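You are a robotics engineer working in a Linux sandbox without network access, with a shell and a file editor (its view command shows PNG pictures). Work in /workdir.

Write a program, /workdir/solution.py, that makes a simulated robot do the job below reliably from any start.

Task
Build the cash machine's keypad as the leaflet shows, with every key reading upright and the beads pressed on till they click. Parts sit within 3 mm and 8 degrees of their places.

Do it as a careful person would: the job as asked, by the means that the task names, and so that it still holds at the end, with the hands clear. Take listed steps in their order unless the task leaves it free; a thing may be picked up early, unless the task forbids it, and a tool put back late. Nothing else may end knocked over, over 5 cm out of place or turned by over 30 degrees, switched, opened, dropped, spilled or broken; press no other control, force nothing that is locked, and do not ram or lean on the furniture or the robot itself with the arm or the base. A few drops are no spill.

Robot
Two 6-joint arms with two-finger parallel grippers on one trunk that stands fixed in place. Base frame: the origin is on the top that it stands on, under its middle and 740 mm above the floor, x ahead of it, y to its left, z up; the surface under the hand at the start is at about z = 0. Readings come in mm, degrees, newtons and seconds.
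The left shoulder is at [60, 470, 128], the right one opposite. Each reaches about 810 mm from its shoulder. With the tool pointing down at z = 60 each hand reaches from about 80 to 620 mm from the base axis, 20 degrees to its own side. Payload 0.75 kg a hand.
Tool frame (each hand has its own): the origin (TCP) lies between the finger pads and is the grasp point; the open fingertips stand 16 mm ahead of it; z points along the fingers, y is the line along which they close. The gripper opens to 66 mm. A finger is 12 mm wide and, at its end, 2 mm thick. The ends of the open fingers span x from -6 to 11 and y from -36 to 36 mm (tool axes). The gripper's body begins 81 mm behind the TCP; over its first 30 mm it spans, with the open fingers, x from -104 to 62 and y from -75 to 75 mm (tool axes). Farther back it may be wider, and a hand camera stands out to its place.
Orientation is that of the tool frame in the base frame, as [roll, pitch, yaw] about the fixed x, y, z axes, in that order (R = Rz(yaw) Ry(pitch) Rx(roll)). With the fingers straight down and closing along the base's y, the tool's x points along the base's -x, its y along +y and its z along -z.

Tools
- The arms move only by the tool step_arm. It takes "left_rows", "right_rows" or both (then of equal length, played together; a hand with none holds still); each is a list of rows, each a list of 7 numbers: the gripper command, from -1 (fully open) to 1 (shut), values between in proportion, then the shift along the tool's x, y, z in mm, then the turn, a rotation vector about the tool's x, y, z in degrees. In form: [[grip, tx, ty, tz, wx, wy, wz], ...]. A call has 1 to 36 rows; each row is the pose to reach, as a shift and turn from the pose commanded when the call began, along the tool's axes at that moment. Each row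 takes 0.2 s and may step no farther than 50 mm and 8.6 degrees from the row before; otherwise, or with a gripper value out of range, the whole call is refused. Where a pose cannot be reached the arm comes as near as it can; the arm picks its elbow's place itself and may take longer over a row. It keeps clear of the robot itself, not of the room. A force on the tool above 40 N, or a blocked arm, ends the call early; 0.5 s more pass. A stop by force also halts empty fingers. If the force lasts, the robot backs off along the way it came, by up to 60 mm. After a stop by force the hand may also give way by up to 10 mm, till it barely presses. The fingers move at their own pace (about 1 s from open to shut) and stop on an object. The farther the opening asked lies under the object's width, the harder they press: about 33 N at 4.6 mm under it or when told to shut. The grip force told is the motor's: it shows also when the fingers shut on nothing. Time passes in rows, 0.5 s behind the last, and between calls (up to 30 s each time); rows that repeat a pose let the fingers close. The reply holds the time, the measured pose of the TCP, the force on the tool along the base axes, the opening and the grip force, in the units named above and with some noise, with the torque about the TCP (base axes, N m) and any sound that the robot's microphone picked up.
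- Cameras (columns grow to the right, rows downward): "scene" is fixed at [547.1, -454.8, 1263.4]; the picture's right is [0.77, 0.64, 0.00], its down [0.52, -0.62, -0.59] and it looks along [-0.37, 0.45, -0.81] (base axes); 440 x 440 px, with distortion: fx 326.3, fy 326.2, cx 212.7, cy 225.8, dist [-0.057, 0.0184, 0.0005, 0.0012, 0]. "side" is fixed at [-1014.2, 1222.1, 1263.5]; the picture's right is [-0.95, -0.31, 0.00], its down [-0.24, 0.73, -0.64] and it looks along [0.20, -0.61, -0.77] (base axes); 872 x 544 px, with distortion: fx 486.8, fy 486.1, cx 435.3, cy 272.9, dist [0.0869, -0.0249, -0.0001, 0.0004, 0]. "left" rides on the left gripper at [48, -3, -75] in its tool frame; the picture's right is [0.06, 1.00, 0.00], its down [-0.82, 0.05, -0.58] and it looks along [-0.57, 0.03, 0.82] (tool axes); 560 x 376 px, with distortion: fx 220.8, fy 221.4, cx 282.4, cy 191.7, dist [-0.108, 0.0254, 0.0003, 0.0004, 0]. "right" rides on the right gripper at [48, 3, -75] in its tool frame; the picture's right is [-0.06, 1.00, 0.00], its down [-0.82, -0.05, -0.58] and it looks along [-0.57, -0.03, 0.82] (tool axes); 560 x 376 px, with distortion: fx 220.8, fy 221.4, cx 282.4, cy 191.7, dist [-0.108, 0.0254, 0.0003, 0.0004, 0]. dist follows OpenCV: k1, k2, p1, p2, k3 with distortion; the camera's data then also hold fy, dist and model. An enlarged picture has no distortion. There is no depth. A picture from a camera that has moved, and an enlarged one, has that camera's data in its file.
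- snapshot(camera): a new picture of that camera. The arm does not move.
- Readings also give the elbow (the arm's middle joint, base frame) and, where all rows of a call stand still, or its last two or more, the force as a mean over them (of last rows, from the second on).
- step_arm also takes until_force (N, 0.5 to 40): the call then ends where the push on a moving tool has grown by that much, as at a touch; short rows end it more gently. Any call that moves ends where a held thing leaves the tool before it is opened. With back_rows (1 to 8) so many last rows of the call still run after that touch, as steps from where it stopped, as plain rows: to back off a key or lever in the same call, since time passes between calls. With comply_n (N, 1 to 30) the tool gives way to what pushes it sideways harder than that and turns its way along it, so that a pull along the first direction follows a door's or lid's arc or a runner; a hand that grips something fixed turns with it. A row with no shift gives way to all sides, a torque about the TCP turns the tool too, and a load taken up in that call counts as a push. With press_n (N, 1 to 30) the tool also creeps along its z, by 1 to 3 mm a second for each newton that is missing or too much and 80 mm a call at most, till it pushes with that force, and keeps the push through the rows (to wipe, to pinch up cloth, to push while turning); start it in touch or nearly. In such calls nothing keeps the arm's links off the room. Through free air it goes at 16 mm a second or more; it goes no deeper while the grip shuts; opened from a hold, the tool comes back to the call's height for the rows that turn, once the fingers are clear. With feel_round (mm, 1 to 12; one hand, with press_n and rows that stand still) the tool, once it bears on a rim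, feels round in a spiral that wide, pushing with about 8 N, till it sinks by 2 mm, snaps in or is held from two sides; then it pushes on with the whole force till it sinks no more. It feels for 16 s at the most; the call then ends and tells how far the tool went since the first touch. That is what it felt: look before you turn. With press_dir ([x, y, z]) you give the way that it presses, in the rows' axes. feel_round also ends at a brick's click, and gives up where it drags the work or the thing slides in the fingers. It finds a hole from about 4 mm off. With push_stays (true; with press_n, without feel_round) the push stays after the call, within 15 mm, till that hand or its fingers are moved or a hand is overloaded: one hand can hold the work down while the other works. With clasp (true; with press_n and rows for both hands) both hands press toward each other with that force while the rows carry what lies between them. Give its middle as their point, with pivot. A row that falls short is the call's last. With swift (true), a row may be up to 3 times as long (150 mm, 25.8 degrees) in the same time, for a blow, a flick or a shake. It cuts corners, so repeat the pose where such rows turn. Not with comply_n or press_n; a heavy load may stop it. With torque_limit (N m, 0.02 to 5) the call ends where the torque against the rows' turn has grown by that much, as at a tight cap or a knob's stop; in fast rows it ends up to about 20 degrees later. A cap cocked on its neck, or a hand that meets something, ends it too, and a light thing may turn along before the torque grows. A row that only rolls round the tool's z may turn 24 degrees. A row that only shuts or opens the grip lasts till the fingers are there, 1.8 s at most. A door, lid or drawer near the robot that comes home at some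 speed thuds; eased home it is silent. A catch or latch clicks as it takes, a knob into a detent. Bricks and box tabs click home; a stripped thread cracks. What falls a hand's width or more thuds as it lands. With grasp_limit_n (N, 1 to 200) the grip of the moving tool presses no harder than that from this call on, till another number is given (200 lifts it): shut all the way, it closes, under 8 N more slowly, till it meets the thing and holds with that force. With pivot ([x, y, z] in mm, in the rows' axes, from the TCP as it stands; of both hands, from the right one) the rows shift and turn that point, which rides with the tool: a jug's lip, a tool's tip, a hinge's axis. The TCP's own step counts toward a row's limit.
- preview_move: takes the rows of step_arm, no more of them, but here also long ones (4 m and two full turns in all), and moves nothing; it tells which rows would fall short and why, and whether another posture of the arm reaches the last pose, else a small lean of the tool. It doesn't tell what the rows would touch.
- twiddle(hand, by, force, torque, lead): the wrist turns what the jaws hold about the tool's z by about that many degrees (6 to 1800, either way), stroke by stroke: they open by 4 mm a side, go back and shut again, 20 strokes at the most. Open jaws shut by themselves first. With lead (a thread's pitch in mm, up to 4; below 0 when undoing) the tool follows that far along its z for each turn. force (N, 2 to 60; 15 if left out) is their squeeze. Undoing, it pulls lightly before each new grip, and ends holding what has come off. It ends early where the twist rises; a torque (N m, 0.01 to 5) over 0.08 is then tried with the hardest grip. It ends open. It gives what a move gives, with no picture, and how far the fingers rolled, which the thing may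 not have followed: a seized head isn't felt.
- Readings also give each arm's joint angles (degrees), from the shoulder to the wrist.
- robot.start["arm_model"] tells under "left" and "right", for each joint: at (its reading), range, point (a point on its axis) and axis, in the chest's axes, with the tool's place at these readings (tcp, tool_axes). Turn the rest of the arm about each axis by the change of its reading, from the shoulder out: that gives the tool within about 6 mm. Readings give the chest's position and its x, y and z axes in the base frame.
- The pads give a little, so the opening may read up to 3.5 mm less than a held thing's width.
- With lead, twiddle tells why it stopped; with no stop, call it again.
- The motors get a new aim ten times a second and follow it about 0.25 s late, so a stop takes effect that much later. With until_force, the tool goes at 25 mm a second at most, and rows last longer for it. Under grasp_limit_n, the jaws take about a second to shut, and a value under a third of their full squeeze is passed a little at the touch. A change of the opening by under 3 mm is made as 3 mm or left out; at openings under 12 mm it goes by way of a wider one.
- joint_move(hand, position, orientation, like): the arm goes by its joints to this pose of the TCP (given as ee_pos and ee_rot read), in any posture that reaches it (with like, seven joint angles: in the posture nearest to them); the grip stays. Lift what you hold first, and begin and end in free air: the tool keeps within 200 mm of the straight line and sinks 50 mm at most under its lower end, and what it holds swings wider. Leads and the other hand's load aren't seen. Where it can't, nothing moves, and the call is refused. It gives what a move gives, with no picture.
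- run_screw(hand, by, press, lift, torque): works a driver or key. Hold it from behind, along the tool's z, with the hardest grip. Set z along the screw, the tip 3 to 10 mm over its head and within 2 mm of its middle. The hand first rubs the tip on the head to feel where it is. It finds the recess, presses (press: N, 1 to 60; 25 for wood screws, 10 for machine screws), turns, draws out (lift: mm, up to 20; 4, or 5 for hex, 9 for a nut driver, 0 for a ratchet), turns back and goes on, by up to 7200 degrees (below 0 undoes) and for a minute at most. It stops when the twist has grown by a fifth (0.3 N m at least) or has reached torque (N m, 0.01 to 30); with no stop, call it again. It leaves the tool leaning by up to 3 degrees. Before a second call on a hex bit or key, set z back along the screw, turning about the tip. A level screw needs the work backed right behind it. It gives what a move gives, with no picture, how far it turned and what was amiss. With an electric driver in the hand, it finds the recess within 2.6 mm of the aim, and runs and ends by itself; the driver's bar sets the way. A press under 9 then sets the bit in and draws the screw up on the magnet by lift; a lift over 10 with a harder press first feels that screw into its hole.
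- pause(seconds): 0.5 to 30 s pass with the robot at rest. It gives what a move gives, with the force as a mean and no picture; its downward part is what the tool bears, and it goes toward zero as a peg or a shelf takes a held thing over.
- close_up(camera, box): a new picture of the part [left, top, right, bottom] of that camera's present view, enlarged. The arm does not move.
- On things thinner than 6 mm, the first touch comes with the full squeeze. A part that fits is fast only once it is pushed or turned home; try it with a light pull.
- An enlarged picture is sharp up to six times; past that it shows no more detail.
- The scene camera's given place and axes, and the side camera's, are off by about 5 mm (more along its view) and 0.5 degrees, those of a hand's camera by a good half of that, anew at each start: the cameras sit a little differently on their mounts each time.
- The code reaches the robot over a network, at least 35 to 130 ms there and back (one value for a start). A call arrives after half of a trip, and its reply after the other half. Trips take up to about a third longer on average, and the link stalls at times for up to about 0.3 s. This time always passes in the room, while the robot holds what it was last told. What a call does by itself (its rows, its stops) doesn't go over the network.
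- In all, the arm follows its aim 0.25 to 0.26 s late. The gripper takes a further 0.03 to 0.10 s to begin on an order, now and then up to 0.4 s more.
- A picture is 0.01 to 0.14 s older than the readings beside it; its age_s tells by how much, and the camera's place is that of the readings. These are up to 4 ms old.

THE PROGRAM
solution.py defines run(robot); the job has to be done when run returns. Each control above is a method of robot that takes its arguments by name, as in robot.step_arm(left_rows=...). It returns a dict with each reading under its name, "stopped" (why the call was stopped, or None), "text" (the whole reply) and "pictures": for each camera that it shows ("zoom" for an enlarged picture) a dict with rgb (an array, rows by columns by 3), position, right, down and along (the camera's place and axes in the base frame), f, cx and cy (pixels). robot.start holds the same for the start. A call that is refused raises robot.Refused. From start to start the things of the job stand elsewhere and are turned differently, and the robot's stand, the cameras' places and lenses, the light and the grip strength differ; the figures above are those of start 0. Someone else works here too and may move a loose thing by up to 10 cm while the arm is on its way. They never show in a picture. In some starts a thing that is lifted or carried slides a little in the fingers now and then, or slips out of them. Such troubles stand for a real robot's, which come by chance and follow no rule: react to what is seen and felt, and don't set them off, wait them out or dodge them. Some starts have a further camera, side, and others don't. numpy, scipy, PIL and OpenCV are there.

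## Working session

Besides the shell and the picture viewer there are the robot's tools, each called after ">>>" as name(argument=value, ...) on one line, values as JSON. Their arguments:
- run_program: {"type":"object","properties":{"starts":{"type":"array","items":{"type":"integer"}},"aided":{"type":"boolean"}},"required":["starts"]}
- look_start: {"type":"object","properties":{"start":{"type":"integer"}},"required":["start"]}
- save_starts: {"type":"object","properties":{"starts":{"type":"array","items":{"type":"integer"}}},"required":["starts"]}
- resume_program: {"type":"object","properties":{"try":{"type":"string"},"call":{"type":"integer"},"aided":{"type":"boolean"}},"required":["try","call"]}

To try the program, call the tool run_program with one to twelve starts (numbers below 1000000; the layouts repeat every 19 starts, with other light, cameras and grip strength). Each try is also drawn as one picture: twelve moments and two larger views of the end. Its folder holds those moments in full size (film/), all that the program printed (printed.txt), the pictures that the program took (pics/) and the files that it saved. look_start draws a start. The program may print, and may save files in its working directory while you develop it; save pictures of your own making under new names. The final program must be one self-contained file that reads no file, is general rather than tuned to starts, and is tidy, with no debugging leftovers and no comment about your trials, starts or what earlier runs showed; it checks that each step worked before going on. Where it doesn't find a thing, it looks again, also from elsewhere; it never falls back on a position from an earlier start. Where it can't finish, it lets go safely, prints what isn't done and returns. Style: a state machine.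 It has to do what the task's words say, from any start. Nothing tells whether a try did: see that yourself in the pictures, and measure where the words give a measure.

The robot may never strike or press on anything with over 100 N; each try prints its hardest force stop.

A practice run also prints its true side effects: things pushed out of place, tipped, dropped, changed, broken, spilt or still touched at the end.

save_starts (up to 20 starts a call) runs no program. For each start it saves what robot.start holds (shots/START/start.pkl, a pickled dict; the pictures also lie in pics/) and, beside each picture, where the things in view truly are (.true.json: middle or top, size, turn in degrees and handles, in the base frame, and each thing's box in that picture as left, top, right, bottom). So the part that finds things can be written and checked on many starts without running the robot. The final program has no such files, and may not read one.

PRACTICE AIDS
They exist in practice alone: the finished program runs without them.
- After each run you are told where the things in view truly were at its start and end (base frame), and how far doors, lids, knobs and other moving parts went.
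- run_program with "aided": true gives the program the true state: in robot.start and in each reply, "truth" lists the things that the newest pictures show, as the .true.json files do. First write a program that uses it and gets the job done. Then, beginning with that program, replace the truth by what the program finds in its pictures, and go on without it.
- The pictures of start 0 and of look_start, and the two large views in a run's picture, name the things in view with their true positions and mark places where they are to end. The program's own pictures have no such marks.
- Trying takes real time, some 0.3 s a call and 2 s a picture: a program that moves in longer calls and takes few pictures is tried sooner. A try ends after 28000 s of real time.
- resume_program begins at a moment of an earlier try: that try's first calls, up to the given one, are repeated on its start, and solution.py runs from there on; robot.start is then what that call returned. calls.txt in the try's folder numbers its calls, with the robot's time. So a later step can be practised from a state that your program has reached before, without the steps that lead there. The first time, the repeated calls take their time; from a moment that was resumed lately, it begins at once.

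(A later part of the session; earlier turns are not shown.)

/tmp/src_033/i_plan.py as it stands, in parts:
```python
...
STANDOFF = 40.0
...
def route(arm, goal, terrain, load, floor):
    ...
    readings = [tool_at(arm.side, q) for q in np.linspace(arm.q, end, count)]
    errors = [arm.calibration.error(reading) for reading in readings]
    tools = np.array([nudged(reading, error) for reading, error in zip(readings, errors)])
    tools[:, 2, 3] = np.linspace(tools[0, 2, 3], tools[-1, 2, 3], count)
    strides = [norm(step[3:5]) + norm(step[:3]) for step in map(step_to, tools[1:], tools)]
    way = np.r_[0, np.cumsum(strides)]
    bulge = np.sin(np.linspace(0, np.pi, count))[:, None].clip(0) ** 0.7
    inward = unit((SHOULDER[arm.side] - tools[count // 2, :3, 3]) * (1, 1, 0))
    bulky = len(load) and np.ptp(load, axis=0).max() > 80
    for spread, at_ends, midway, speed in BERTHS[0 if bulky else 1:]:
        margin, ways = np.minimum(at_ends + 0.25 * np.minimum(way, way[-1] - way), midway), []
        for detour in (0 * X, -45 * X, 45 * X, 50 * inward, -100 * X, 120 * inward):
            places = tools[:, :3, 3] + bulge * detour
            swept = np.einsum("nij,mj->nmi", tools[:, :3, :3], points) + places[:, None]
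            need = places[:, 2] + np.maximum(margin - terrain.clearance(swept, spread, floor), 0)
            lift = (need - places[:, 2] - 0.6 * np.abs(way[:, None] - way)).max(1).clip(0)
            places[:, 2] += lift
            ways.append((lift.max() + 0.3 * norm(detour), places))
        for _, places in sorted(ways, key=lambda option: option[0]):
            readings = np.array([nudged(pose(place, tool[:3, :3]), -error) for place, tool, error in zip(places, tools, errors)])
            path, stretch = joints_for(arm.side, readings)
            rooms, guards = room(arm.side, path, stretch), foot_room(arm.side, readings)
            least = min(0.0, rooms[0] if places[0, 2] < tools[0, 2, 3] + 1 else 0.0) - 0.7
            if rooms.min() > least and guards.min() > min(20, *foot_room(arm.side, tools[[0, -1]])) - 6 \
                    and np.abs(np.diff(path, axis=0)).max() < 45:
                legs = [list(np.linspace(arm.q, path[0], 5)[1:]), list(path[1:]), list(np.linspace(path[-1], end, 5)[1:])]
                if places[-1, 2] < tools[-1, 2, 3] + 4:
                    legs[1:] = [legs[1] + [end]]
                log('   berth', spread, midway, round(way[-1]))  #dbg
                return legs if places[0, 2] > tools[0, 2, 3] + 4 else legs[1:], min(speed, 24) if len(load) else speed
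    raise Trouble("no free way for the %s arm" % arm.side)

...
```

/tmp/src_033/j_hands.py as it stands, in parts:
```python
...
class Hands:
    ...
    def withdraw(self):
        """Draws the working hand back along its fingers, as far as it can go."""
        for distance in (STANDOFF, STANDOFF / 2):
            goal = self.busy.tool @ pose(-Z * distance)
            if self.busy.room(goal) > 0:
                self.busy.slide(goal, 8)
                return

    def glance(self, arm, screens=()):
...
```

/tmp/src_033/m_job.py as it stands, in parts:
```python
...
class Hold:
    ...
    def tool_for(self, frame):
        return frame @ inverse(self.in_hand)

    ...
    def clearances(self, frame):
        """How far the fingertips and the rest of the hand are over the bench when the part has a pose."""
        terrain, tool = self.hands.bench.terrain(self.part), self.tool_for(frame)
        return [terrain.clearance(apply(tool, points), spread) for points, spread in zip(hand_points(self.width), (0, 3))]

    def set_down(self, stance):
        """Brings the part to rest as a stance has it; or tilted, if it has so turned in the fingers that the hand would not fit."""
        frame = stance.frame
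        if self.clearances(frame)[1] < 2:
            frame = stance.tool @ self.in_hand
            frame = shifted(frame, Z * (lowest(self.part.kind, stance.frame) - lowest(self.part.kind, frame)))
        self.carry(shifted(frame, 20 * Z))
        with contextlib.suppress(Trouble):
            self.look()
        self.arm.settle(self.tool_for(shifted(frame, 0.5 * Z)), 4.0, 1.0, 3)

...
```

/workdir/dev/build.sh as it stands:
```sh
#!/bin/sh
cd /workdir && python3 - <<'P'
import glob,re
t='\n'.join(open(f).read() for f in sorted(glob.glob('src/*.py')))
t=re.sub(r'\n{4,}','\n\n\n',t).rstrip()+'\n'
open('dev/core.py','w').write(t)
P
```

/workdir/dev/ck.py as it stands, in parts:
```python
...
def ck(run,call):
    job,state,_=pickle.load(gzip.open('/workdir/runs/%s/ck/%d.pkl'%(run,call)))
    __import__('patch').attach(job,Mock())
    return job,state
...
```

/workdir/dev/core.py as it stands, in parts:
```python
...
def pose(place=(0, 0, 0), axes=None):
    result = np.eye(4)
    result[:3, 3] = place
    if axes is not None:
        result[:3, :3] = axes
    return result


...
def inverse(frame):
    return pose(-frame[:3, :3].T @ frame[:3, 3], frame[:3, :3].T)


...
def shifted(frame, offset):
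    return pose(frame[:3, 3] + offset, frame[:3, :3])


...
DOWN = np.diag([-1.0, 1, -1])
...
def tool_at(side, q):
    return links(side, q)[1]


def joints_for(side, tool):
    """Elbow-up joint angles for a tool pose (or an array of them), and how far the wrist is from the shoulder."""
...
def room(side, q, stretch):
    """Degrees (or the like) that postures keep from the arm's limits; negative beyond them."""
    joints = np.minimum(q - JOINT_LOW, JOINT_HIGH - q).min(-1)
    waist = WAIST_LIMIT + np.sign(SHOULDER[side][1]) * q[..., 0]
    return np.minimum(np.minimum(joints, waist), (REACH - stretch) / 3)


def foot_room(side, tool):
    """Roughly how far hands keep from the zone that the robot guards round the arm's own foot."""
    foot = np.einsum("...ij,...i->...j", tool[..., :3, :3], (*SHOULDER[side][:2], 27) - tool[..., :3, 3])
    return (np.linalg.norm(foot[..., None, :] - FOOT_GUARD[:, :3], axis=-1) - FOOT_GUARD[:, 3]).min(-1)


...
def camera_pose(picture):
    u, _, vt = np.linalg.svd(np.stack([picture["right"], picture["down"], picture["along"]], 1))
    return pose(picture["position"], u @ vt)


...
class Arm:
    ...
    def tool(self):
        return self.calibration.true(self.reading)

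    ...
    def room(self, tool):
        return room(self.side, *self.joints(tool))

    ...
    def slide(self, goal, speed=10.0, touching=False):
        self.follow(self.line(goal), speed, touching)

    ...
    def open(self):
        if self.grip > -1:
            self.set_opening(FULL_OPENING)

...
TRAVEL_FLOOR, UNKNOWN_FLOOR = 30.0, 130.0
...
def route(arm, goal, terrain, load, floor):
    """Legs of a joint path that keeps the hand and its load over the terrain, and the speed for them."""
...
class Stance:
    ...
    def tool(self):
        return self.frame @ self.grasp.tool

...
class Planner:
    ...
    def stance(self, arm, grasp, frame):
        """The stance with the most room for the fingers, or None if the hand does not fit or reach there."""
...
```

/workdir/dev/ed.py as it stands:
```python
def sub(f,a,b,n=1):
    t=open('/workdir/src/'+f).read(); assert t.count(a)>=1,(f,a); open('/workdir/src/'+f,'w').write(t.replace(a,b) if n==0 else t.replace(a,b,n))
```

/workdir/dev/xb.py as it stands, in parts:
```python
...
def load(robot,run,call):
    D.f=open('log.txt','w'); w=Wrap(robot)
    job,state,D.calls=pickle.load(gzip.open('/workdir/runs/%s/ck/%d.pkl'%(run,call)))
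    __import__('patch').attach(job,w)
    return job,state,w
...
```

```bash
cd /workdir; cat src/d_arm.py; cat runs/033_start763/printed.txt; sed -n 725,760p runs/033_start763/calls.txt | cut -c1-260; ls runs/033_start763 
```

```text
# ---------------------------------------------------------------- the hand's shape (tool frame)

TIP = 16.0
TIP_OFFSET = 2.5
FULL_OPENING = 66.0


def finger_section(back):
    """Least and greatest x, inner face and outer face of a finger, so far behind its tip."""
    return -min(5 + 0.36 * back, 30), 5 + 0.2 * back, 0.1 * back, 1.7 + 0.45 * back


def box_points(low, high, spacing):
    """Points on the faces of a box."""
    ticks = [np.linspace(a, b, int((b - a) / spacing) + 2) for a, b in zip(low, high)]
    points = np.stack(np.meshgrid(*ticks), -1).reshape(-1, 3)
    return points[((points == low) | (points == high)).any(1)]


def finger_points(opening, backs):
    points = []
    for back in backs:
        low, high, inner, outer = finger_section(back)
        points += [(x, sign * (opening / 2 + y), TIP - back) for x in np.linspace(low, high, 5)
                   for y in (inner, (inner + outer) / 2, outer) for sign in (-1, 1)]
    return np.array(points)


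HAND_BODY = np.concatenate([
    box_points((-28, -80, -105), (28, 80, -72), 18), box_points((28, -24, -100), (62, 24, -62), 18),
    box_points((-108, -24, -135), (-55, 24, -90), 18), box_points((-35, -40, -230), (35, 40, -105), 40)])


def finger_mask(view, mount, opening, margin=1.5):
    """Pixels of a hand camera that its own fingers hide."""
    height, width = view.shape
    pixels = np.stack(np.meshgrid(np.arange(1.5, width, 4), np.arange(1.5, height, 4)), -1)
    rays = (view.rays(pixels) @ mount[:3, :3].T).astype(np.float32)
    slopes = rays[..., :2] / np.maximum(rays[..., 2:], 0.02)
    mask = np.zeros(pixels.shape[:2], bool)
    for back in np.r_[-margin, 0:20:1.0, 20:88:2.0]:
        low, high, inner, outer = finger_section(max(back, 0))
        x, y = np.moveaxis(mount[:2, 3] + slopes * (TIP - back - mount[2, 3]), -1, 0)
        across = np.abs(y) - opening / 2
        outer += 3 * max(back - 44, 0)
        mask |= (x > low - margin) & (x < high + margin) & (across > inner - margin) & (across < outer + margin)
    return cv2.resize(mask.astype(np.uint8), (width, height), interpolation=cv2.INTER_NEAREST) > 0


# ---------------------------------------------------------------- arms

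class Calibration:
    """Kalman filter for how far a tool truly is from its reading; smooth in the arm's posture."""

    SPREAD = np.array([3.0] * 6 + [6.0] * 3 + [3.0] * 3 + [4.0] * 3 + [0.4] * 3 + [0.2] * 2 + [2.0] * 2 + [0.7] * 4)
    LOCAL = np.array([0.08, 0.08, 0.08, 0.5, 0.5, 0.5])

    def __init__(self, side):
        self.side = side
        self.state = np.zeros(len(self.SPREAD) + 6)
        self.covariance = np.diag(np.r_[self.SPREAD, self.LOCAL] ** 2)
        self.last = np.zeros(6)

    def _terms(self, reading):
        """Effect of each error source on the tool, the posture, and how much of the last local error holds."""
        q = joints_for(self.side, reading)[0]
        joints, tool = links(self.side, q)
        place, axes = tool[:3, 3], tool[:3, :3]
        shoulder, elbow, wrist = joints[1][1], joints[2][1], joints[3][1]
        spin_axes = np.array([axis for axis, _ in joints] + list(axes.T) + [X, Y])
        pivots = np.array([point for _, point in joints] + [place] * 3 + [shoulder] * 2)
        spins = np.c_[spin_axes, np.radians(np.cross(spin_axes, place - pivots))]
        ways = np.concatenate([np.eye(3), axes.T, turn(Z * q[0]).T, unit(np.array([elbow - shoulder, wrist - elbow]))])
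        slides = np.c_[np.zeros_like(ways), ways]
        load = (np.cross(0.6 * place + 0.4 * wrist - pivots[1:5], -Z) * spin_axes[1:5]).sum(1) / 300
        kept = math.exp(-norm((q - self.last) * [1, 1, 1, 1, 1, 0.4]) / 40)
        return np.concatenate([spins[:6], slides[:9], spins[6:], slides[9:], spins[1:5] * load[:, None]]).T, q, kept

    def error(self, reading):
        terms, _, kept = self._terms(reading)
        return terms @ self.state[:-6] + kept * self.state[-6:]

    def true(self, reading):
        return nudged(reading, self.error(reading))

    def reading_for(self, tool, rounds=3):
        reading = tool
        for _ in range(rounds):
            reading = nudged(tool, -self.error(reading))
        return reading

    def doubt(self, reading):
        """Covariance of true(reading)."""
        terms, _, kept = self._terms(reading)
        design = np.c_[terms, kept * np.eye(6)]
        return design @ self.covariance @ design.T + np.diag(self.LOCAL ** 2 * (1 - kept ** 2))

    def loosen(self):
        self.covariance += np.diag(np.r_[0.3 * self.SPREAD, self.LOCAL] ** 2)

    def learn(self, reading, tool, covariance):
        terms, self.last, kept = self._terms(reading)
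        fade = np.r_[np.ones(len(self.SPREAD)), np.full(6, kept)]
        self.state *= fade
        self.covariance *= np.outer(fade, fade)
        self.covariance[-6:, -6:] += np.diag(self.LOCAL ** 2 * (1 - kept ** 2) + (0.2 * self.LOCAL) ** 2)
        design = np.c_[terms, np.eye(6)]
        gain = self.covariance @ design.T @ np.linalg.inv(design @ self.covariance @ design.T + covariance)
        self.state += gain @ (step_to(tool, reading) - design @ self.state)
        self.covariance -= gain @ design @ self.covariance
        self.covariance = (self.covariance + self.covariance.T) / 2


def moved_covariance(covariance, offset):
    """Covariance of a pose step, taken about a point so far from the one it was given for."""
    change = np.eye(6)
    change[3:, :3] = np.radians(np.cross(np.eye(3), offset)).T
    return change @ covariance @ change.T


class Trouble(Exception):
    """A step did not work out."""


class Link:
    """The robot's controls, with an ear for the beads: they snap when they go home and pop when they come off."""

    def __init__(self, robot):
        self.robot = robot
        self.clicked = False

    def call(self, control, **arguments):
        reply = getattr(self.robot, control)(**arguments)
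        for sound in re.findall(r"snap|click|pop", " ".join(re.findall(r"heard:.*", reply["text"]))):
            self.clicked = sound != "pop"
        return reply


class Arm:
    """One arm with its gripper and camera. Poses are true ones unless they are called readings."""

    def __init__(self, link, side):
        self.link, self.side = link, side
        self.sign = 1 if side == "left" else -1
        self.calibration = Calibration(side)
        self.note(link.call("pause", seconds=1))
        self.aim = self.q.copy()
        self.grip = -1.0
        picture = link.call("snapshot", camera=side)["pictures"][side]
        self.mount = shifted(inverse(self.reading) @ camera_pose(picture), -TIP_OFFSET * X)
        self.mounted = False
        self.lens = View(picture, np.eye(4))

    def note(self, reply):
        axes = Rotation.from_euler("xyz", reply[self.side + "_ee_rot"], degrees=True).as_matrix()
        self.reading = pose(reply[self.side + "_ee_pos"], axes)
        self.q = joints_for(self.side, self.reading)[0]
        self.opening = reply[self.side + "_gripper_width"]
        self.force = np.array(reply[self.side + "_ft_force"])
        self.given_mount = None

    @property
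    def tool(self):
        return self.calibration.true(self.reading)

    def joints(self, tool, rounds=3):
        return joints_for(self.side, self.calibration.reading_for(tool, rounds))

    def room(self, tool):
        return room(self.side, *self.joints(tool))

    def rows(self, aims):
        origin = inverse(tool_at(self.side, self.aim))
        steps = [origin @ tool_at(self.side, q) for q in aims]
        return {self.side + "_rows": [[float(v) for v in (self.grip, *step[:3, 3], *turn_of(step))] for step in steps]}

    def clears_foot(self, tools):
        """Whether the robot lets the hand take these poses; it is asked if they lie near the arm's foot."""
        if foot_room(self.side, np.array(tools)).min() > 25:
            return True
        path = [self.joints(tool)[0] for tool in tools]
        lead_in = list(np.linspace(self.aim, path[0], 5)[1:-1])
        text = self.link.call("preview_move", **self.rows(lead_in + path))["text"]
        return all(int(row) <= len(lead_in) for row in re.findall(r"\d+", text.split("(")[0]))

    def send(self, aims):
        """Plays joint aims as rows. Returns whether they were cut short."""
        for first in range(0, len(aims), 20):
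            chunk = aims[first:first + 20]
            reply = self.link.call("step_arm", **self.rows(chunk))
            self.note(reply)
            self.aim = chunk[-1].copy()
            if reply["stopped"] or "out of reach" in reply["text"]:
                self.aim = self.q.copy()
                return True
        return False

    def with_lead(self, path):
        """Aims that run ahead of a joint path by the play that friction gives each joint."""
        play = np.array([0.13, 0.0, 0.3, 0.12, 0.2, 0.13])
        side, previous, aims = np.zeros(6), self.q, []
        for q in path:
            play[1] = 0.55 + 0.01 * max(q[1], 0)
            side = np.clip(side + (q - previous) / [0.05, 0.06, 0.07, 0.12, 0.12, 0.2], -1, 1)
            aims.append(q + play * side)
            previous = q
        return aims

    def paced(self, path, speed):
        """A joint path from the present posture, resampled into rows that start and end gently."""
        path = np.array([self.q, *path])
        tools = [tool_at(self.side, q) for q in path]
        steps = np.array([step_to(b, a) for a, b in zip(tools, tools[1:])])
        rows = np.maximum(np.linalg.norm(steps[:, 3:], axis=1) / speed, np.linalg.norm(steps[:, :3], axis=1) / 5.8)
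        marks = np.r_[0, np.cumsum(rows + 1e-6)]
        pace = np.ones(int(marks[-1]) + 2)
        pace[[0, -1]] = 0.5
        ticks = np.cumsum(pace) / pace.sum() * marks[-1]
        return list(np.array([np.interp(ticks, marks, column) for column in path.T]).T)

    def follow(self, path, speed, touching=False):
        """Runs a joint path and ends with every joint slack in its play. What is left of the way in free air
        tells how far the commanded pose has drifted."""
        aims = self.with_lead(self.paced(path, speed))
        if self.send(self.bridged(aims + [aims[-1], path[-1]])):
            raise Trouble("a move of the %s arm was cut short" % self.side)
        log('   err', self.side, int(touching), len(aims), 10 * (self.q - self.aim), step_to(self.reading, tool_at(self.side, self.aim))[3:])  #dbg
        if not touching:
            self.aim += 0.35 * (self.q - self.aim)

    def bridged(self, aims):
        """The aims, led in from the present one if that lies far off, as after a push."""
        gap = step_to(tool_at(self.side, aims[0]), tool_at(self.side, self.aim))
        count = int(max(norm(gap[3:]) / 40, norm(gap[:3]) / 7)) + 1
        return [self.aim + (aims[0] - self.aim) * k / count for k in range(1, count)] + aims

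    def line(self, goal):
        """Joint path of a straight move."""
        start, end = self.reading, self.calibration.reading_for(goal)
        step = step_to(end, start)
        count = int(max(norm(step[3:]) / 10, norm(step[:3]) / 5)) + 1
        return [joints_for(self.side, nudged(start, step * k / count))[0] for k in range(1, count + 1)]

    def slide(self, goal, speed=10.0, touching=False):
        self.follow(self.line(goal), speed, touching)

    def settle(self, goal, sideways=0.6, height=1.2, tries=4, speed=6.0):
        """Repeats short moves until the fingertips are at the goal, asking less as the tries run out.
        It gives up where they stay well off, so as not to press on what is in their way."""
        last, blocked = math.inf, 0.0
        for attempt in range(tries):
            miss = step_to(goal @ pose(Z * TIP), self.tool @ pose(Z * TIP))
            short, slack = norm((*miss[3:5], min(miss[5], 0))), 1 + (attempt / tries) ** 2
            last, blocked = miss[3:], blocked + short if short > 3 and norm(miss[3:] - last) < 2 else 0.0
            if blocked > 8 or norm(miss[3:5]) < sideways * slack and abs(miss[5]) < height * slack and norm(miss[:3]) < 0.8 * slack:
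                blocked > 8 and log('   BLOCKED', miss)  #dbg
                return
            self.slide(goal, speed)

    def push(self, limit):
        """Leans straight down, harder step by step, until a click is heard or the force is at its limit.
        Then it eases off, but not so far that it could pull on what it holds."""
        joints, tool = links(self.side, self.q)
        give = np.array([np.cross(axis, apply(tool, Z * TIP) - point) @ -Z for axis, point in joints]) / JOINT_STIFFNESS
        start = self.aim
        for force in range(8, 60, 4):
            if self.link.clicked or self.send([start + force * give] * 3) or self.force[2] > limit:
                break
        log('   pushed', force, self.force, self.link.clicked, step_to(self.reading, tool))  #dbg
        self.send(list(np.linspace(self.aim, self.q + 7 * give, 4)[1:]))

    def set_opening(self, opening):
        self.grip = float(np.clip(1 - 2 * opening / FULL_OPENING, -1, 1))
        self.send([self.aim, self.aim])

    def open(self):
        if self.grip > -1:
            self.set_opening(FULL_OPENING)

    def picture(self, around=None, radius=0.0):
        """A picture of the hand's camera; enlarged to a ball of that radius if a point is given."""
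        if around is None:
            picture = self.link.call("snapshot", camera=self.side)["pictures"][self.side]
        else:
            self.lens.camera = self.tool @ self.mount
            height, width = self.lens.shape
            half = float(np.clip(radius * self.lens.scale(around), height / 12, height / 2 - 1))
            half = np.array([half * width / height, half])
            middle = np.clip(self.lens.project(around), half, np.array([width, height]) - half)
            box = [int(round(value)) for value in (*(middle - half), *(middle + half))]
            picture = self.link.call("close_up", camera=self.side, box=box)["pictures"]["zoom"]
        if self.given_mount is None:
            self.given_mount = inverse(self.reading) @ camera_pose(picture)
        self.reading = camera_pose(picture) @ inverse(self.given_mount)
        self.q = joints_for(self.side, self.reading)[0]
        view = View(picture, self.tool @ self.mount)
        view.hidden = finger_mask(view, self.mount, self.opening)
        return view

Trouble at cancel: the fingers sit too low on the cancel
Trouble at cancel: no free way for the right arm
Trouble at cancel: no free way for the right arm
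Trouble at cancel: no free way for the right arm
Trouble at cancel: no free way for the right arm
Trouble at cancel: no free way for the right arm
Trouble at cancel: no free way for the right arm
Trouble at cancel: no free way for the right arm
Not done: cancel
725 1038.6 s close_up
726 1040.6 s step_arm
727 1042.5 s step_arm
728 1043.9 s step_arm
729 1045.4 s step_arm
730 1046.8 s step_arm
731 1048.7 s step_arm
732 1048.8 s snapshot
733 1049.1 s close_up
734 1050.2 s step_arm
735 1052.1 s step_arm
736 1052.2 s snapshot
737 1052.4 s close_up
738 1054.0 s step_arm
739 1055.4 s step_arm
740 1057.1 s step_arm
741 1057.2 s snapshot
742 1057.4 s close_up
743 1059.5 s step_arm
744 1060.9 s step_arm
745 1062.4 s step_arm
746 1063.6 s step_arm
747 1064.9 s step_arm
748 1067.2 s step_arm
calls.txt
film
film.png
pics
printed.txt
solution.py
```

```bash
cd /workdir; ls runs/033_start763/pics | tail -12; cat src/k_grasp.py; cat dev/ck.py dev/runner.py dev/stub.py
```

```text
789_right.json
789_right.png
790_zoom.json
790_zoom.png
793_right.json
793_right.png
794_zoom.json
794_zoom.png
798_right.json
798_right.png
799_zoom.json
799_zoom.png

# ---------------------------------------------------------------- planning grasps

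STEEPEST_PUT = 40


@dataclass(eq=False)
class Grasp:
    """The tool's pose in a part's frame, the width between the fingers, and the lean from the part's axis."""
    tool: np.ndarray
    width: float
    lean: float
    cost: float


@dataclass(eq=False)
class Stance:
    """A way for an arm to take or leave a part that has the pose frame; gap is the fingers' room on each side."""
    arm: Arm
    grasp: Grasp
    frame: np.ndarray
    gap: float
    cost: float

    @property
    def tool(self):
        return self.frame @ self.grasp.tool

    @property
    def opening(self):
        return min(self.grasp.width + 2 * self.gap, FULL_OPENING)


@dataclass
class Move:
    """One carry of a part: to its seat, or to a free spot from which it can go on."""
    pick: Stance
    put: Stance
    cost: float
    final: bool


def grasps_at(tip, axis, width, leans, cost, backs=(0, 2.5), down=-Z):
    """Grasps with the fingertips at a point of a part, closing along an axis, leaning about it from the way down."""
    grasps = []
    for closing, lean, back in itertools.product((axis, -axis), sorted({*leans, *np.negative(leans)}), backs):
        along = turn(closing * lean) @ down
        tool = pose(tip - (TIP + back) * along, np.c_[np.cross(closing, along), closing, along])
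        grasps.append(Grasp(tool, width, math.copysign(round(angle(along, -Z)), lean), cost + 2 * back))
    return grasps


@functools.cache
def grasps_of(kind):
    """Ways to hold a kind of part: by its sides or, where it lies, by its top and bottom."""
    half, leans = HALF[kind], (0, 10, 20, 30, 40, 50, 60, 75, 90, 105, 117, 130, 140)
    if kind == "frame":
        webs = 2 * (KEY_PITCH - HALF["key"][0] - PLAY)
        return [grasp for seat, axis, cost in (("5", X, 4), ("5", Y, 4), ("6", X, 0))
                for grasp in grasps_at((0, KEY_SEATS[seat][1], -1.5), axis, webs, (0, 8, 16), cost, (0, 1))]
    if kind == "stick":
        grasps = grasps_at(-Z, Y, 18, leans[:5], 0)
        grasps += [grasp for y in (-3, 3) for grasp in grasps_at((0, y, -4.5), X, 30, (62,), 10, (0,)) if y * grasp.tool[1, 2] < 0]
        grasps += grasps_at(-2 * Z, X, 30, (135,), 10, (0,))
    elif kind == "bead":
        grasps = [grasp for yaw in range(0, 180, 30) for grasp in grasps_at(0 * Z, turn(Z * yaw) @ X, 17, leans, 5, (-2.5, 0))]
    else:
        grasps = [grasp for axis in (X, Y)
                  for grasp in grasps_at(0.5 * Z, axis, 2 * half @ axis, leans, 0.3 * (half @ axis - half[1]))]
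    heights = np.concatenate(SOLIDS[kind])[:, 2]
    for down in (Y, -Y) if kind == "stick" else (X, -X, Y, -Y):
        grasps += grasps_at(Z * (heights.max() + heights.min()) / 2, Z, np.ptp(heights), (0, 15, 30), 15, (0,), down)
    return grasps


def symmetries(kind):
    """Turns of a part after which it looks and fits the same."""
    return [pose(axes=turn(Z * yaw)) for yaw in range(0, 360, {"bead": 30, "switch": 90}.get(kind, 360))]


def strain(arm, tools):
    """How awkward tool poses are for an arm; endless where they are out of the question."""
    spare, guard = room(arm.side, *joints_for(arm.side, tools)), foot_room(arm.side, tools)
    lean = np.degrees(np.arccos(np.clip(-tools[..., 2, 2], -1, 1)))
    cost = 0.2 * lean + 0.004 * lean ** 2 + (10 - spare).clip(0) + 0.2 * (30 - guard).clip(0)
    return np.where((spare > -4) & (guard > -25) & (lean < 52), cost, np.inf)


class Planner:
    """Finds the moves that bring a part to its seat, given what stands on the bench and which stances have failed.
    It can take some parts as gone, and keep the spots on which it leaves the part far from a place."""

    def __init__(self, arms, bench, part, failed=(), caution=1.0, gone=(), avoid=None):
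        self.arms, self.bench, self.part, self.failed, self.avoid = arms, bench, part, failed, avoid
        self.terrain = bench.terrain(part, *gone, caution=caution)
        self.checked = {}

    def stance(self, arm, grasp, frame):
        """The stance with the most room for the fingers, or None if the hand does not fit or reach there."""
        tool = frame @ grasp.tool
        key = (arm.side, grasp.width, *np.round(tool[:3], 2).ravel())
        if key not in self.checked:
            self.checked[key] = self._finger_room(arm, tool, grasp.width)
        if self.checked[key] is None:
            return None
        gap, cost = self.checked[key]
        cost += 25 * sum(other.arm is arm and norm(step_to(other.tool, tool)) < 14 for other in self.failed)
        return Stance(arm, grasp, frame, gap, cost + float(strain(arm, tool)))

    def _finger_room(self, arm, tool, width):
        way = [tool @ pose(-Z * back) for back in (0, 6, 13, 22, STANDOFF)]
        body = np.concatenate([apply(frame, hand_points(width + 10)[1]) for frame in way[::4]])
        tight = next((cost for spread, cost in ((14, 0), (7, 8)) if self.terrain.clearance(body, spread) > spread / 2), None)
        if tight is None:
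            return None
        for gap, spread, cost in ((7, 5, 0), (5, 3, 2), (4, 2, 5), (3, 1, 10)):
            tips = np.concatenate([apply(frame, hand_points(min(width + 2 * gap, FULL_OPENING))[0]) for frame in way]
                                  + [apply(tool, hand_points(width)[0])])
            clearance = self.terrain.clearance(tips, spread)
            if clearance > 0.9:
                spare = min(arm.room(frame) for frame in (tool, way[-1], shifted(tool, STANDOFF * Z)))
                if spare > 1.5 and arm.clears_foot(way[::-1]):
                    return gap, tight + cost + 2 * max(3 - clearance, 0) + max(6 - spare, 0)
                return None
        return None

    def stances(self, frames, steepest=180):
        """All stances at a part in one of these poses."""
        grasps = [grasp for grasp in grasps_of(self.part.kind) if abs(grasp.lean) <= steepest]
        tools = np.array([grasp.tool for grasp in grasps])
        found = [self.stance(arm, grasps[index], frame) for arm in self.arms for frame in frames
                 for index in np.flatnonzero(strain(arm, frame @ tools) < np.inf)]
        return [stance for stance in found if stance]

    def move(self, seat):
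        """The best next move of the part toward a seat (None: only stand it upright), or None."""
        picks = self.stances([self.part.pose @ symmetry for symmetry in symmetries(self.part.kind)])
        puts = [] if seat is None else self.stances([shifted(seat, Z)], steepest=30)
        for put in puts:
            put.cost += 0.02 * put.grasp.lean ** 2 + 2 * put.grasp.cost
        by_grasp = {(put.arm, put.grasp): put for put in puts}
        moves = [Move(pick, put, pick.cost + put.cost, True) for pick in picks
                 if (put := by_grasp.get((pick.arm, pick.grasp)))]
        best = min(moves, key=lambda move: move.cost, default=None)
        if not picks or self.part.kind == "frame" or (best and best.cost < 35 + min(put.cost for put in puts)):
            return best
        anyhow = [Stance(arm, grasp, None, 0, grasp.cost) for arm in self.arms for grasp in grasps_of(self.part.kind)]
        onward = puts or [stance for stance in anyhow if stance.grasp.lean == 0]
        upright = [pick for pick in picks if abs(pick.grasp.lean) <= 62]
        staged = self._staged(upright, onward, [np.eye(3)])
        if best or staged:
            return min(filter(None, (best, staged)), key=lambda move: move.cost)
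        lying = [turn(way * 90) for way in (X, -X, Y, -Y)][:2 if self.part.kind == "stick" else 4]
        return self._staged(picks, [stance for stance in anyhow if 50 <= abs(stance.grasp.lean) <= 62], lying)

    def _free_spots(self, attitudes):
        """Poses on open mat in which the part could be left."""
        (near, right), (far, left) = self.bench.mat
        spots = [(x, y, 0) for x in np.arange(near + 20, far - 19, 20.0) for y in np.arange(right + 20, left - 19, 20.0)]
        spots = np.array(spots)[self.terrain.heights(np.array(spots), 24) <= MAT_TOP]
        if self.avoid is not None:
            spots = spots[np.linalg.norm(spots - self.avoid, axis=1) > 130]
        points, frames = load_points(self.part.kind), []
        for attitude, yaw in itertools.product(attitudes, range(0, 360, 30 if len(attitudes) == 1 else 90)):
            axes = turn(Z * yaw) @ attitude
            turned = points @ axes.T
            free = self.terrain.heights(spots[:, None] + turned, 8).max(1) <= MAT_TOP
            frames += [pose(spot + Z * (MAT_TOP - turned[:, 2].min()), axes) for spot in spots[free]]
        return np.array(frames).reshape(-1, 4, 4)

    def _tipped(self, grasp, attitude):
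        """Change of a part's pose in which it is put down tipped, to fall level, where the hand would lean too far."""
        lying = angle(attitude[:, 2], Z)
        excess = abs(grasp.lean) - lying - STEEPEST_PUT
        if excess <= 0:
            return np.eye(4)
        way, points = grasp.tool[:3, 1] * math.copysign(1, grasp.lean), SOLIDS[self.part.kind][0]
        up, axes = turn(way * lying) @ Z, turn(way * -excess)
        return pose(up * ((points @ up).min() - (points @ axes.T @ up).min()), axes)

    def _staged(self, picks, onward, attitudes):
        """The best move to a free spot at which one of the onward stances can take the part up."""
        frames = self._free_spots(attitudes)
        picks, onward = cheapest(picks, 40), cheapest(onward, 40)
        if not (picks and onward and len(frames)):
            return None
        tips = [self._tipped(pick.grasp, attitudes[0]) for pick in picks]
        first = np.array([pick.cost + pick.grasp.cost + strain(pick.arm, frames @ (tip @ pick.grasp.tool))
                          for pick, tip in zip(picks, tips)])
        second = np.array([stance.cost + strain(stance.arm, frames @ stance.grasp.tool) for stance in onward])
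        extra = 25 + 0.02 * np.linalg.norm(frames[:, :3, 3] - self.part.place, axis=1)
        extra += 8 * (self.terrain.heights(frames[:, :3, 3], 40) > MAT_TOP)
        total, best = first.min(0) + second.min(0) + extra, None
        for index in np.argsort(total):
            if total[index] == np.inf or (best and total[index] > best.cost - 3):
                break
            frame = frames[index]
            puts = [(picks[k].cost + picks[k].grasp.cost + put.cost, picks[k], put) for k in np.argsort(first[:, index])[:3]
                    if first[k, index] < np.inf and (put := self.stance(picks[k].arm, picks[k].grasp, frame @ tips[k]))]
            takes = [onward[k].cost + take.cost for k in np.argsort(second[:, index])[:3]
                     if puts and second[k, index] < np.inf and (take := self.stance(onward[k].arm, onward[k].grasp, frame))]
            if takes:
                cost, pick, put = min(puts, key=lambda option: option[0])
                if best is None or cost + min(takes) + extra[index] < best.cost:
                    best = Move(pick, put, cost + min(takes) + extra[index], False)
        return best


def cheapest(stances, count):
    """So many of the cheapest stances that differ in arm or grasp, taken in turn from each arm and lean."""
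    groups = {}
    for stance in sorted(stances, key=lambda stance: stance.cost + stance.grasp.cost):
        groups.setdefault((stance.arm, stance.grasp.lean), {}).setdefault(stance.grasp, stance)
    turns = itertools.zip_longest(*(group.values() for group in groups.values()))
    return [stance for row in turns for stance in row if stance][:count]


@functools.cache
def load_points(kind):
    """Points all over a part."""
    return np.concatenate([box_points(solid.min(0), solid.max(0), 12) for solid in SOLIDS[kind]])
import sys,pickle,gzip; sys.path.insert(0,'/workdir/dev')
from core import *
class Mock:
    class Refused(Exception): pass
    def preview_move(s,**k): return {'text':'all rows fine'}
def ck(run,call):
    job,state,_=pickle.load(gzip.open('/workdir/runs/%s/ck/%d.pkl'%(run,call)))
    __import__('patch').attach(job,Mock())
    return job,state
np.set_printoptions(precision=1,suppress=True,linewidth=170)
import os,sys,pickle,gzip,traceback,json,shutil
def run(robot,resume=None):
    from devlog import D,Wrap,log
    import core
    D.f=open('log.txt','w'); w=Wrap(robot)
    try:
        if resume:
            job,state,D.calls=pickle.load(gzip.open('/workdir/runs/%s/ck/%d.pkl'%resume))
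            __import__('patch').attach(job,w)
            job.run(state)
        else: core.Job(w).run()
    except Exception: traceback.print_exc(file=D.f); traceback.print_exc()
    import resource; log('END calls',D.calls,'t',D.t,'MB',resource.getrusage(0).ru_maxrss//1024)
import sys
sys.path.insert(0,'/workdir/dev')
from runner import run
```

```bash
cd /workdir; for n in 789_right 793_right 798_right; do cat runs/033_start763/pics/$n.json | tr -d '\n ' | cut -c1-400; echo; done; python3 dev/mont.py v/a.png 3 560 runs/033_start763/pics/789_right.png runs/033_start763/pics/793_right.png runs/033_start763/pics/798_right.png runs/033_start763/pics/790_zoom.png runs/033_start763/pics/794_zoom.png runs/033_start763/pics/799_zoom.png; cat src/h_bench.py | sed -n 1,140p
```

```text
{"position":[158.1,-62.4,116.0],"right":[-0.0022,0.9999,0.0149],"down":[0.6847,-0.0094,0.7288],"along":[0.7289,0.0118,-0.6846],"f":220.8,"cx":282.4,"cy":191.7,"fy":221.4,"dist":[-0.108,0.0254,0.0003,0.0004,0],"model":"radial","age_s":0.051}

{"position":[157.9,-62.8,137.6],"right":[-0.0036,0.9999,0.0136],"down":[0.6857,-0.0074,0.7279],"along":[0.7279,0.0119,-0.6857],"f":220.8,"cx":282.4,"cy":191.7,"fy":221.4,"dist":[-0.108,0.0254,0.0003,0.0004,0],"model":"radial","age_s":0.035}

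{"position":[154.9,-60.7,106.4],"right":[-0.0133,0.9999,0.01],"down":[0.6108,0.0003,0.7917],"along":[0.7916,0.0166,-0.6107],"f":220.8,"cx":282.4,"cy":191.7,"fy":221.4,"dist":[-0.108,0.0254,0.0003,0.0004,0],"model":"radial","age_s":0.05}


# ---------------------------------------------------------------- the bench seen from above

class Chart:
    """A grid of cells over the bench; rows run along x."""

    LOW, HIGH = np.array([-60.0, -700]), np.array([760.0, 700])

    def __init__(self, cell):
        self.cell = cell
        self.shape = tuple(((self.HIGH - self.LOW) / cell).astype(int))

    def spots(self, cells):
        return self.LOW + self.cell * np.asarray(cells, float)

    def cells(self, points):
        return np.round((np.asarray(points)[..., :2] - self.LOW) / self.cell).astype(int)

    def fill(self, image, points, value):
        cv2.fillConvexPoly(image, cv2.convexHull(self.cells(points)[:, ::-1].astype(np.int32)), value)

    def mask(self, *hulls):
        image = np.zeros(self.shape, np.uint8)
        for points in hulls:
            self.fill(image, points, 1)
        return image > 0

    def share(self, views, height, mask_of, screens=()):
        """For each cell, the share of the views that show mask_of(view) at that height over it."""
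        total, weight = np.zeros((2,) + self.shape, np.float32)
        spots = self.spots(np.moveaxis(np.indices(self.shape), 0, -1))
        for view in views:
            rise = view.eye[2] - height
            distance = np.sqrt(((spots - view.eye[:2]) ** 2).sum(-1) + rise ** 2)
            near = distance < 1.7 * rise
            points = np.c_[spots[near], np.full(near.sum(), height)]
            uv = view.project(points)
            clear = view.free(uv) & (view.local(points)[:, 2] > 0.5 * distance[near])
            clear &= lookup(view.cover(*screens).astype(np.float32), uv) < 0.5
            trust = clear * (rise / distance[near]) ** 4
            total[near] += trust * lookup(mask_of(view).astype(np.float32), uv)
            weight[near] += trust
        return total / (weight + 1e-3)


def find_mat(views, chart):
    """Low and high corner of the mat, or None."""
    green = morph(chart.share(views, MAT_TOP, lambda view: view.colours.mat) > 0.5, cv2.MORPH_OPEN, 3)
    if green.sum() * chart.cell ** 2 < 40000:
        return None
    spots = chart.spots(np.argwhere(green))
    limits = np.percentile(spots, [0.1, 99.9], axis=0)
    for axis, end, reach in itertools.product((0, 1), (0, 1), (6.0, 3.0)):
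        ends = np.c_[limits, [MAT_TOP] * 2]
        ends[:, axis] = limits[end, axis]
        side = segment(*ends, np.eye(3)[axis] * (2 * end - 1), RISE, 4.0)
        moves = []
        for view in views:
            if (view.eye[axis] - limits[end, axis]) * (2 * end - 1) < 30:
                design, miss, found, _ = find_edges(view, np.eye(4), side, reach)
                found &= np.abs(design[:, 3 + axis]) > 0.6
                moves += list(miss[found] / design[found, 3 + axis])
        if len(moves) > 10:
            limits[end, axis] += np.median(moves)
    return limits


def find_plate(views, chart, card, holes, edges_of, heights):
    """Fit of a card plate as large as the frame, with or without the key holes, in a chart of card colour."""
    reach = int(145 / chart.cell)
    spots = np.moveaxis(np.indices((2 * reach + 1,) * 2) - reach, 0, -1) * chart.cell
    padded = cv2.copyMakeBorder(card, *(reach,) * 4, cv2.BORDER_CONSTANT)
    guesses = []
    for yaw in range(-180, 180, 6):
        local = spots @ turn(Z * yaw)[:2, :2]
        outside = (np.abs(local) - HALF["frame"][:2]).max(-1)
        in_holes = np.any([(np.abs(local - seat[:2]) < HALF[kind_of(name)][:2] - 2).all(-1)
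                           for name, seat in KEY_SEATS.items()], 0)
        body, rim = (outside < 0) & ~in_holes, (outside > 0) & (outside < 14)
        pattern = body / body.sum() - rim / rim.sum() + (-1 if holes else 1) * in_holes / in_holes.sum()
        score = cv2.matchTemplate(padded, pattern.astype(np.float32), cv2.TM_CCORR)
        guesses.append((score.max(), yaw, chart.spots(np.unravel_index(score.argmax(), score.shape))))
    _, yaw, spot = max(guesses, key=lambda guess: guess[0])
    views = sorted(views, key=lambda view: -view.free(view.project(apply(flat(*spot, 20), BASE_SOLID * 0.7))).sum()
                   * view.scale((*spot, 20)))[:5]
    fits = [fit_edges(views, flat(*spot, height, yaw + half_turn), edges_of, (0.1, 0.1, 5, 6, 6, 0.4), (9, 5, 3, 1.5))
            for half_turn in (0, 180) for height in heights]
    return max(fits, key=lambda fit: fit.support)


def outside_plate(plate, place):
    """How far a place lies beyond the rim of the base or the frame."""
    return (np.abs(apply(inverse(plate), place)) - HALF["frame"])[:2].max()


def bright_card(view):
    colours = view.colours
    card = colours.warm & ~colours.yellow & ~colours.red & ~view.hidden
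    return card & (colours.light > 0.7 * np.percentile(colours.light[card], 85)) if card.any() else card


def coloured(view):
    """Pixels that are neither mat nor table; the grey round the switch's red button counts with it."""
    colours = view.colours
    red = morph(colours.red & ~view.hidden, cv2.MORPH_OPEN, 1)
    return colours.warm | colours.lime | colours.black | morph(red, cv2.MORPH_DILATE, 5 * view.focal[0] / view.eye[2])


class Bench:
    """What is known of the bench. Its frame is the robot's, made square and level with the mat's ruling."""

    LEAFLET_GAP, LEAFLET_HALF, LEAFLET_SLOPE, LEAFLET_TOP = 38.0, 215.0, 1.88, 275.0

    def __init__(self):
        self.lines = None
        self.mat = None
        self.base = None
        self.parts = []
        self.chart = Chart(2.0)
        self.unexplained = np.zeros(self.chart.shape, bool)
        self.clutter = np.zeros(self.chart.shape, np.float32)
        self.fallen = None

    def anchor(self, views, grids):
        """Places the mat's heavy lines where the read camera poses put them on average."""
        phases = [np.exp(2j * np.pi * (view.eye[:2] - grid[0][:2, 3] + grid[2]) / (5 * GRID))
                  for view, grid in zip(views, grids) if grid and None not in grid[2]]
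        if phases:
            self.lines = np.angle(np.sum(phases, 0)) / (2 * np.pi) * 5 * GRID

    def register(self, arm, reading, view, grid):
        """Corrects a view's camera and the arm's calibration by the mat's ruling; returns whether it could."""
        expected = arm.calibration.true(reading) @ arm.mount
        view.camera = expected
        if grid is None or self.lines is None:
            return False
        camera, covariance, heavy = grid[0].copy(), grid[1], grid[2]
        doubt = moved_covariance(arm.calibration.doubt(reading), expected[:3, 3] - reading[:3, 3]) + covariance
        for axis in range(2):
            offset = camera[axis, 3] + self.lines[axis] - expected[axis, 3]
```

View /workdir/v/a.png

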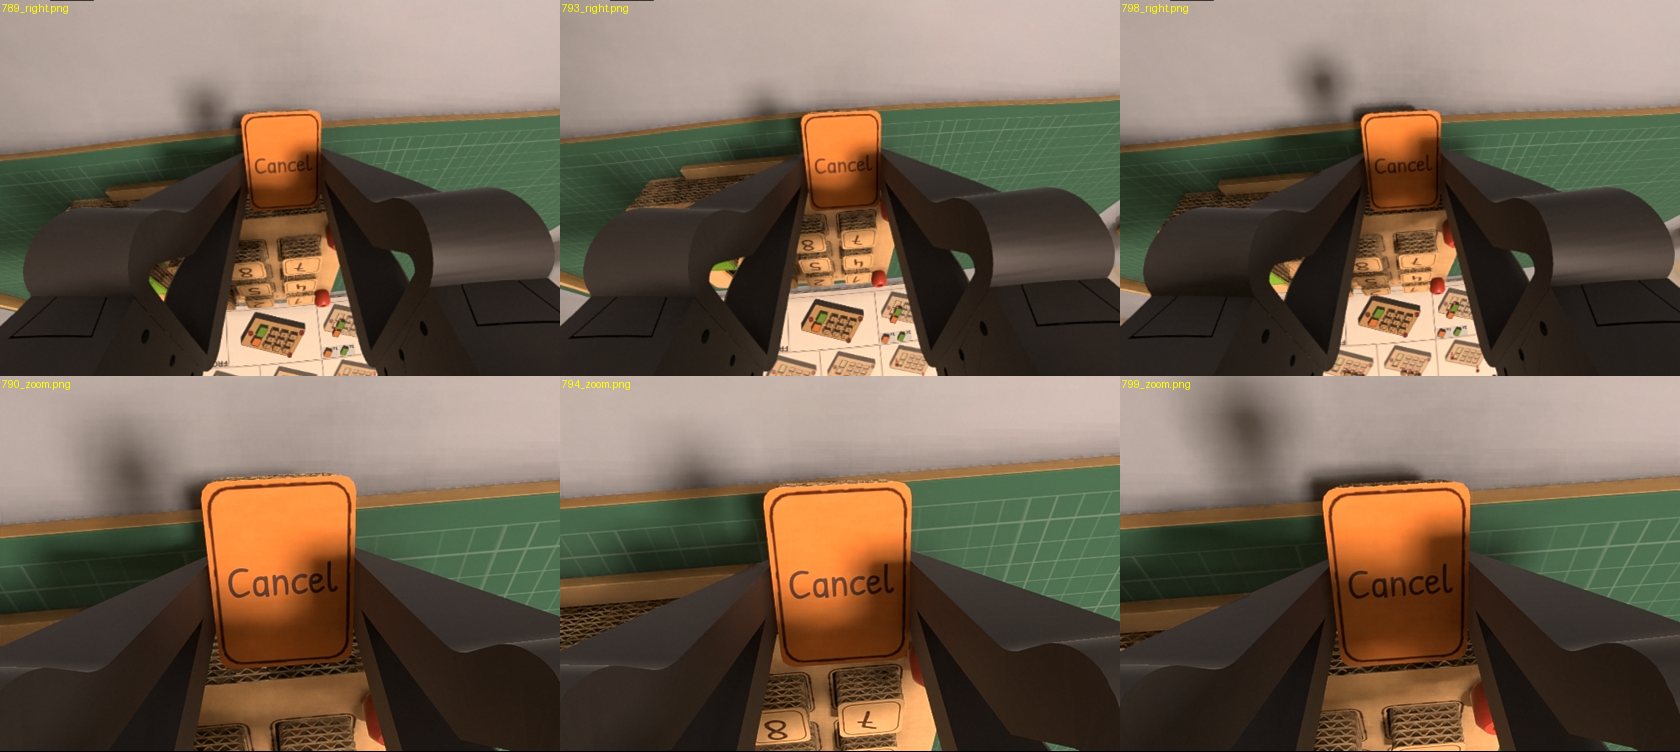

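```bash
cd /workdir/dev; sh build.sh >/dev/null 2>&1; cat > /tmp/t1.py <<'E'
import sys,json; sys.path.insert(0,'/workdir/dev')
from ck import *
import glob,os
cks=sorted(int(os.path.basename(f)[:-4]) for f in glob.glob('/workdir/runs/030_start231/ck/*.pkl'))
job,state=ck('030_start231',cks[-1]); print(state, job.bench.base[:3,3])
arm=job.hands.arms[1]
print(arm.given_mount, arm.mount)
from scipy.spatial.transform import Rotation as R
for n in (785,789,793,798):
    f='/workdir/runs/033_start763/pics/%d_right.json'%n
    if not os.path.exists(f): continue
    p=json.load(open(f))
    cam=camera_pose(p)
    mount=pose((48,3,-75),R.from_euler('xyz',(-35.1,0,93.45),degrees=True).as_matrix())
    rd=cam@inverse(mount)
    q,s=joints_for('right',rd)
    print(n,rd[:3,3],rd[:3,2],q,s,room('right',q,s),foot_room('right',rd))
E
python3 /tmp/t1.py; ls /workdir/runs/033_start763/pics | tail -30 | grep json; ls /workdir/runs/033_start763/film
```

```text
State.REVIEW [ 336.6 -110.1   32. ]
[[ -0.1  -0.8  -0.6  47.8]
 [  1.   -0.   -0.    3.3]
 [ -0.   -0.6   0.8 -75.5]
 [  0.    0.    0.    1. ]] [[ -0.1  -0.8  -0.6  47.7]
 [  1.   -0.1  -0.    3.1]
 [  0.   -0.6   0.8 -81.3]
 [  0.    0.    0.    1. ]]
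789 [220.4 -61.4  52.3] [ 0.2  0.  -1. ] [ 73.5  19.9  98.3 -12.9  58.3  76.5] 439.5866131507139 1.473092422288758 257.5811054980841
793 [220.1 -61.8  73.8] [ 0.2  0.  -1. ] [ 73.5  18.1  96.6 -12.4  61.8  75.5] 445.77381394236494 1.4788504897706076 261.7010263486458
798 [223.1 -59.3  49. ] [ 0.3  0.  -1. ] [ 75.7  20.3  99.4 -19.9  56.8  82. ] 435.5763848745609 -0.7176319143673879 258.19145545912323
756_zoom.json
762_right.json
763_zoom.json
768_right.json
769_zoom.json
776_right.json
777_zoom.json
781_right.json
782_zoom.json
789_right.json
790_zoom.json
793_right.json
794_zoom.json
798_right.json
799_zoom.json
00_0s.png
01_37s.png
02_73s.png
03_117s.png
04_168s.png
05_237s.png
06_370s.png
07_518s.png
08_674s.png
09_788s.png
10_923s.png
11_1067s.png
```

```bash
cd /workdir/dev; cat > /tmp/t2.py <<'E'
import sys,json; sys.path.insert(0,'/workdir/dev')
from ck import *
import glob,os
cks=sorted(int(os.path.basename(f)[:-4]) for f in glob.glob('/workdir/runs/030_start231/ck/*.pkl'))
job,state=ck('030_start231',cks[-1])
arm=job.hands.arms[1]
from scipy.spatial.transform import Rotation as R
p=json.load(open('/workdir/runs/033_start763/pics/798_right.json'))
mount=pose((48,3,-75),R.from_euler('xyz',(-35.1,0,93.45),degrees=True).as_matrix())
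rd=camera_pose(p)@inverse(mount)
terrain=job.bench.terrain()
for dz in (0,-20):
  for dw in (-1,-0.5,0,0.2,0.5):
    q=joints_for('right',shifted(rd,dz*Z))[0]+[dw,0,0,0,0,0]
    arm.reading=tool_at('right',q); arm.q=q; arm.opening=44
    try: legs,sp=route(arm,pose((270,-410,210),DOWN),terrain,np.zeros((0,3)),TRAVEL_FLOOR); r='ok %.2f'%max(x[0] for l in legs for x in l)
    except Trouble as t: r=t
    print(dz,q,[round(float(arm.room(arm.tool@pose(-Z*d))),1) for d in (0,20,40)],r)
E
python3 /tmp/t2.py 2>&1 | grep -v berth
```

```text
0 [ 74.7  20.3  99.4 -19.9  56.8  82. ] [0.3, -0.4, -1.2] ok 74.72
0 [ 75.2  20.3  99.4 -19.9  56.8  82. ] [-0.2, -0.9, -1.7] ok 75.22
0 [ 75.7  20.3  99.4 -19.9  56.8  82. ] [-0.7, -1.4, -2.2] no free way for the right arm
0 [ 75.9  20.3  99.4 -19.9  56.8  82. ] [-0.9, -1.6, -2.4] no free way for the right arm
0 [ 76.2  20.3  99.4 -19.9  56.8  82. ] [-1.2, -1.9, -2.7] no free way for the right arm
-20 [ 74.7  22.3 100.7 -20.6  53.7  83.4] [0.3, -0.4, -1.2] ok 74.72
-20 [ 75.2  22.3 100.7 -20.6  53.7  83.4] [-0.2, -0.9, -1.7] ok 75.22
-20 [ 75.7  22.3 100.7 -20.6  53.7  83.4] [-0.7, -1.4, -2.2] no free way for the right arm
-20 [ 75.9  22.3 100.7 -20.6  53.7  83.4] [-0.9, -1.6, -2.4] no free way for the right arm
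-20 [ 76.2  22.3 100.7 -20.6  53.7  83.4] [-1.2, -1.9, -2.7] no free way for the right arm
```

```bash
cd /workdir/dev; cat > /tmp/e1.py <<'E'
from ed import sub
sub('i_plan.py','''    bulky = len(load) and np.ptp(load, axis=0).max() > 80
''','''    bulky = len(load) and np.ptp(load, axis=0).max() > 80
    least = min(0.0, room(arm.side, *joints_for(arm.side, arm.reading))) - 0.7
''')
sub('i_plan.py','''            least = min(0.0, rooms[0] if places[0, 2] < tools[0, 2, 3] + 1 else 0.0) - 0.7
''','')
sub('j_hands.py','''        """Draws the working hand back along its fingers, as far as it can go."""
        for distance in (STANDOFF, STANDOFF / 2):
            goal = self.busy.tool @ pose(-Z * distance)
            if self.busy.room(goal) > 0:
                self.busy.slide(goal, 8)
                return
''','''        """Draws the working hand back along its fingers as far as it can go; at the arm's limits, straight up."""
        arm, tool = self.busy, self.busy.tool
        for goal in (tool @ pose(-Z * STANDOFF), tool @ pose(-Z * STANDOFF / 2), shifted(tool, Z * STANDOFF / 2)):
            if arm.room(goal) > min(0.0, arm.room(tool) - 0.2):
                arm.slide(goal, 8)
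                return
''')
sub('m_job.py','''        """Brings the part to rest as a stance has it; or tilted, if it has so turned in the fingers that the hand would not fit."""
        frame = stance.frame
        if self.clearances(frame)[1] < 2:
''','''        """Brings the part to rest as a stance has it; or tilted, if it has so turned in the fingers that the hand
        would not fit or reach."""
        frame = stance.frame
        if self.clearances(frame)[1] < 2 or self.arm.room(self.tool_for(frame)) < 0.3:
''')
E
PYTHONPATH=. python3 /tmp/e1.py; sh build.sh; python3 /tmp/t2.py 2>&1 | grep -v berth; sed -n 1,30p ed.py
```

```text
0 [ 74.7  20.3  99.4 -19.9  56.8  82. ] [0.3, -0.4, -1.2] ok 74.72
0 [ 75.2  20.3  99.4 -19.9  56.8  82. ] [-0.2, -0.9, -1.7] ok 75.22
0 [ 75.7  20.3  99.4 -19.9  56.8  82. ] [-0.7, -1.4, -2.2] ok 75.72
0 [ 75.9  20.3  99.4 -19.9  56.8  82. ] [-0.9, -1.6, -2.4] ok 75.92
0 [ 76.2  20.3  99.4 -19.9  56.8  82. ] [-1.2, -1.9, -2.7] ok 76.22
-20 [ 74.7  22.3 100.7 -20.6  53.7  83.4] [0.3, -0.4, -1.2] ok 74.72
-20 [ 75.2  22.3 100.7 -20.6  53.7  83.4] [-0.2, -0.9, -1.7] ok 75.22
-20 [ 75.7  22.3 100.7 -20.6  53.7  83.4] [-0.7, -1.4, -2.2] ok 75.72
-20 [ 75.9  22.3 100.7 -20.6  53.7  83.4] [-0.9, -1.6, -2.4] ok 75.92
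-20 [ 76.2  22.3 100.7 -20.6  53.7  83.4] [-1.2, -1.9, -2.7] ok 76.22
def sub(f,a,b,n=1):
    t=open('/workdir/src/'+f).read(); assert t.count(a)>=1,(f,a); open('/workdir/src/'+f,'w').write(t.replace(a,b) if n==0 else t.replace(a,b,n))
```

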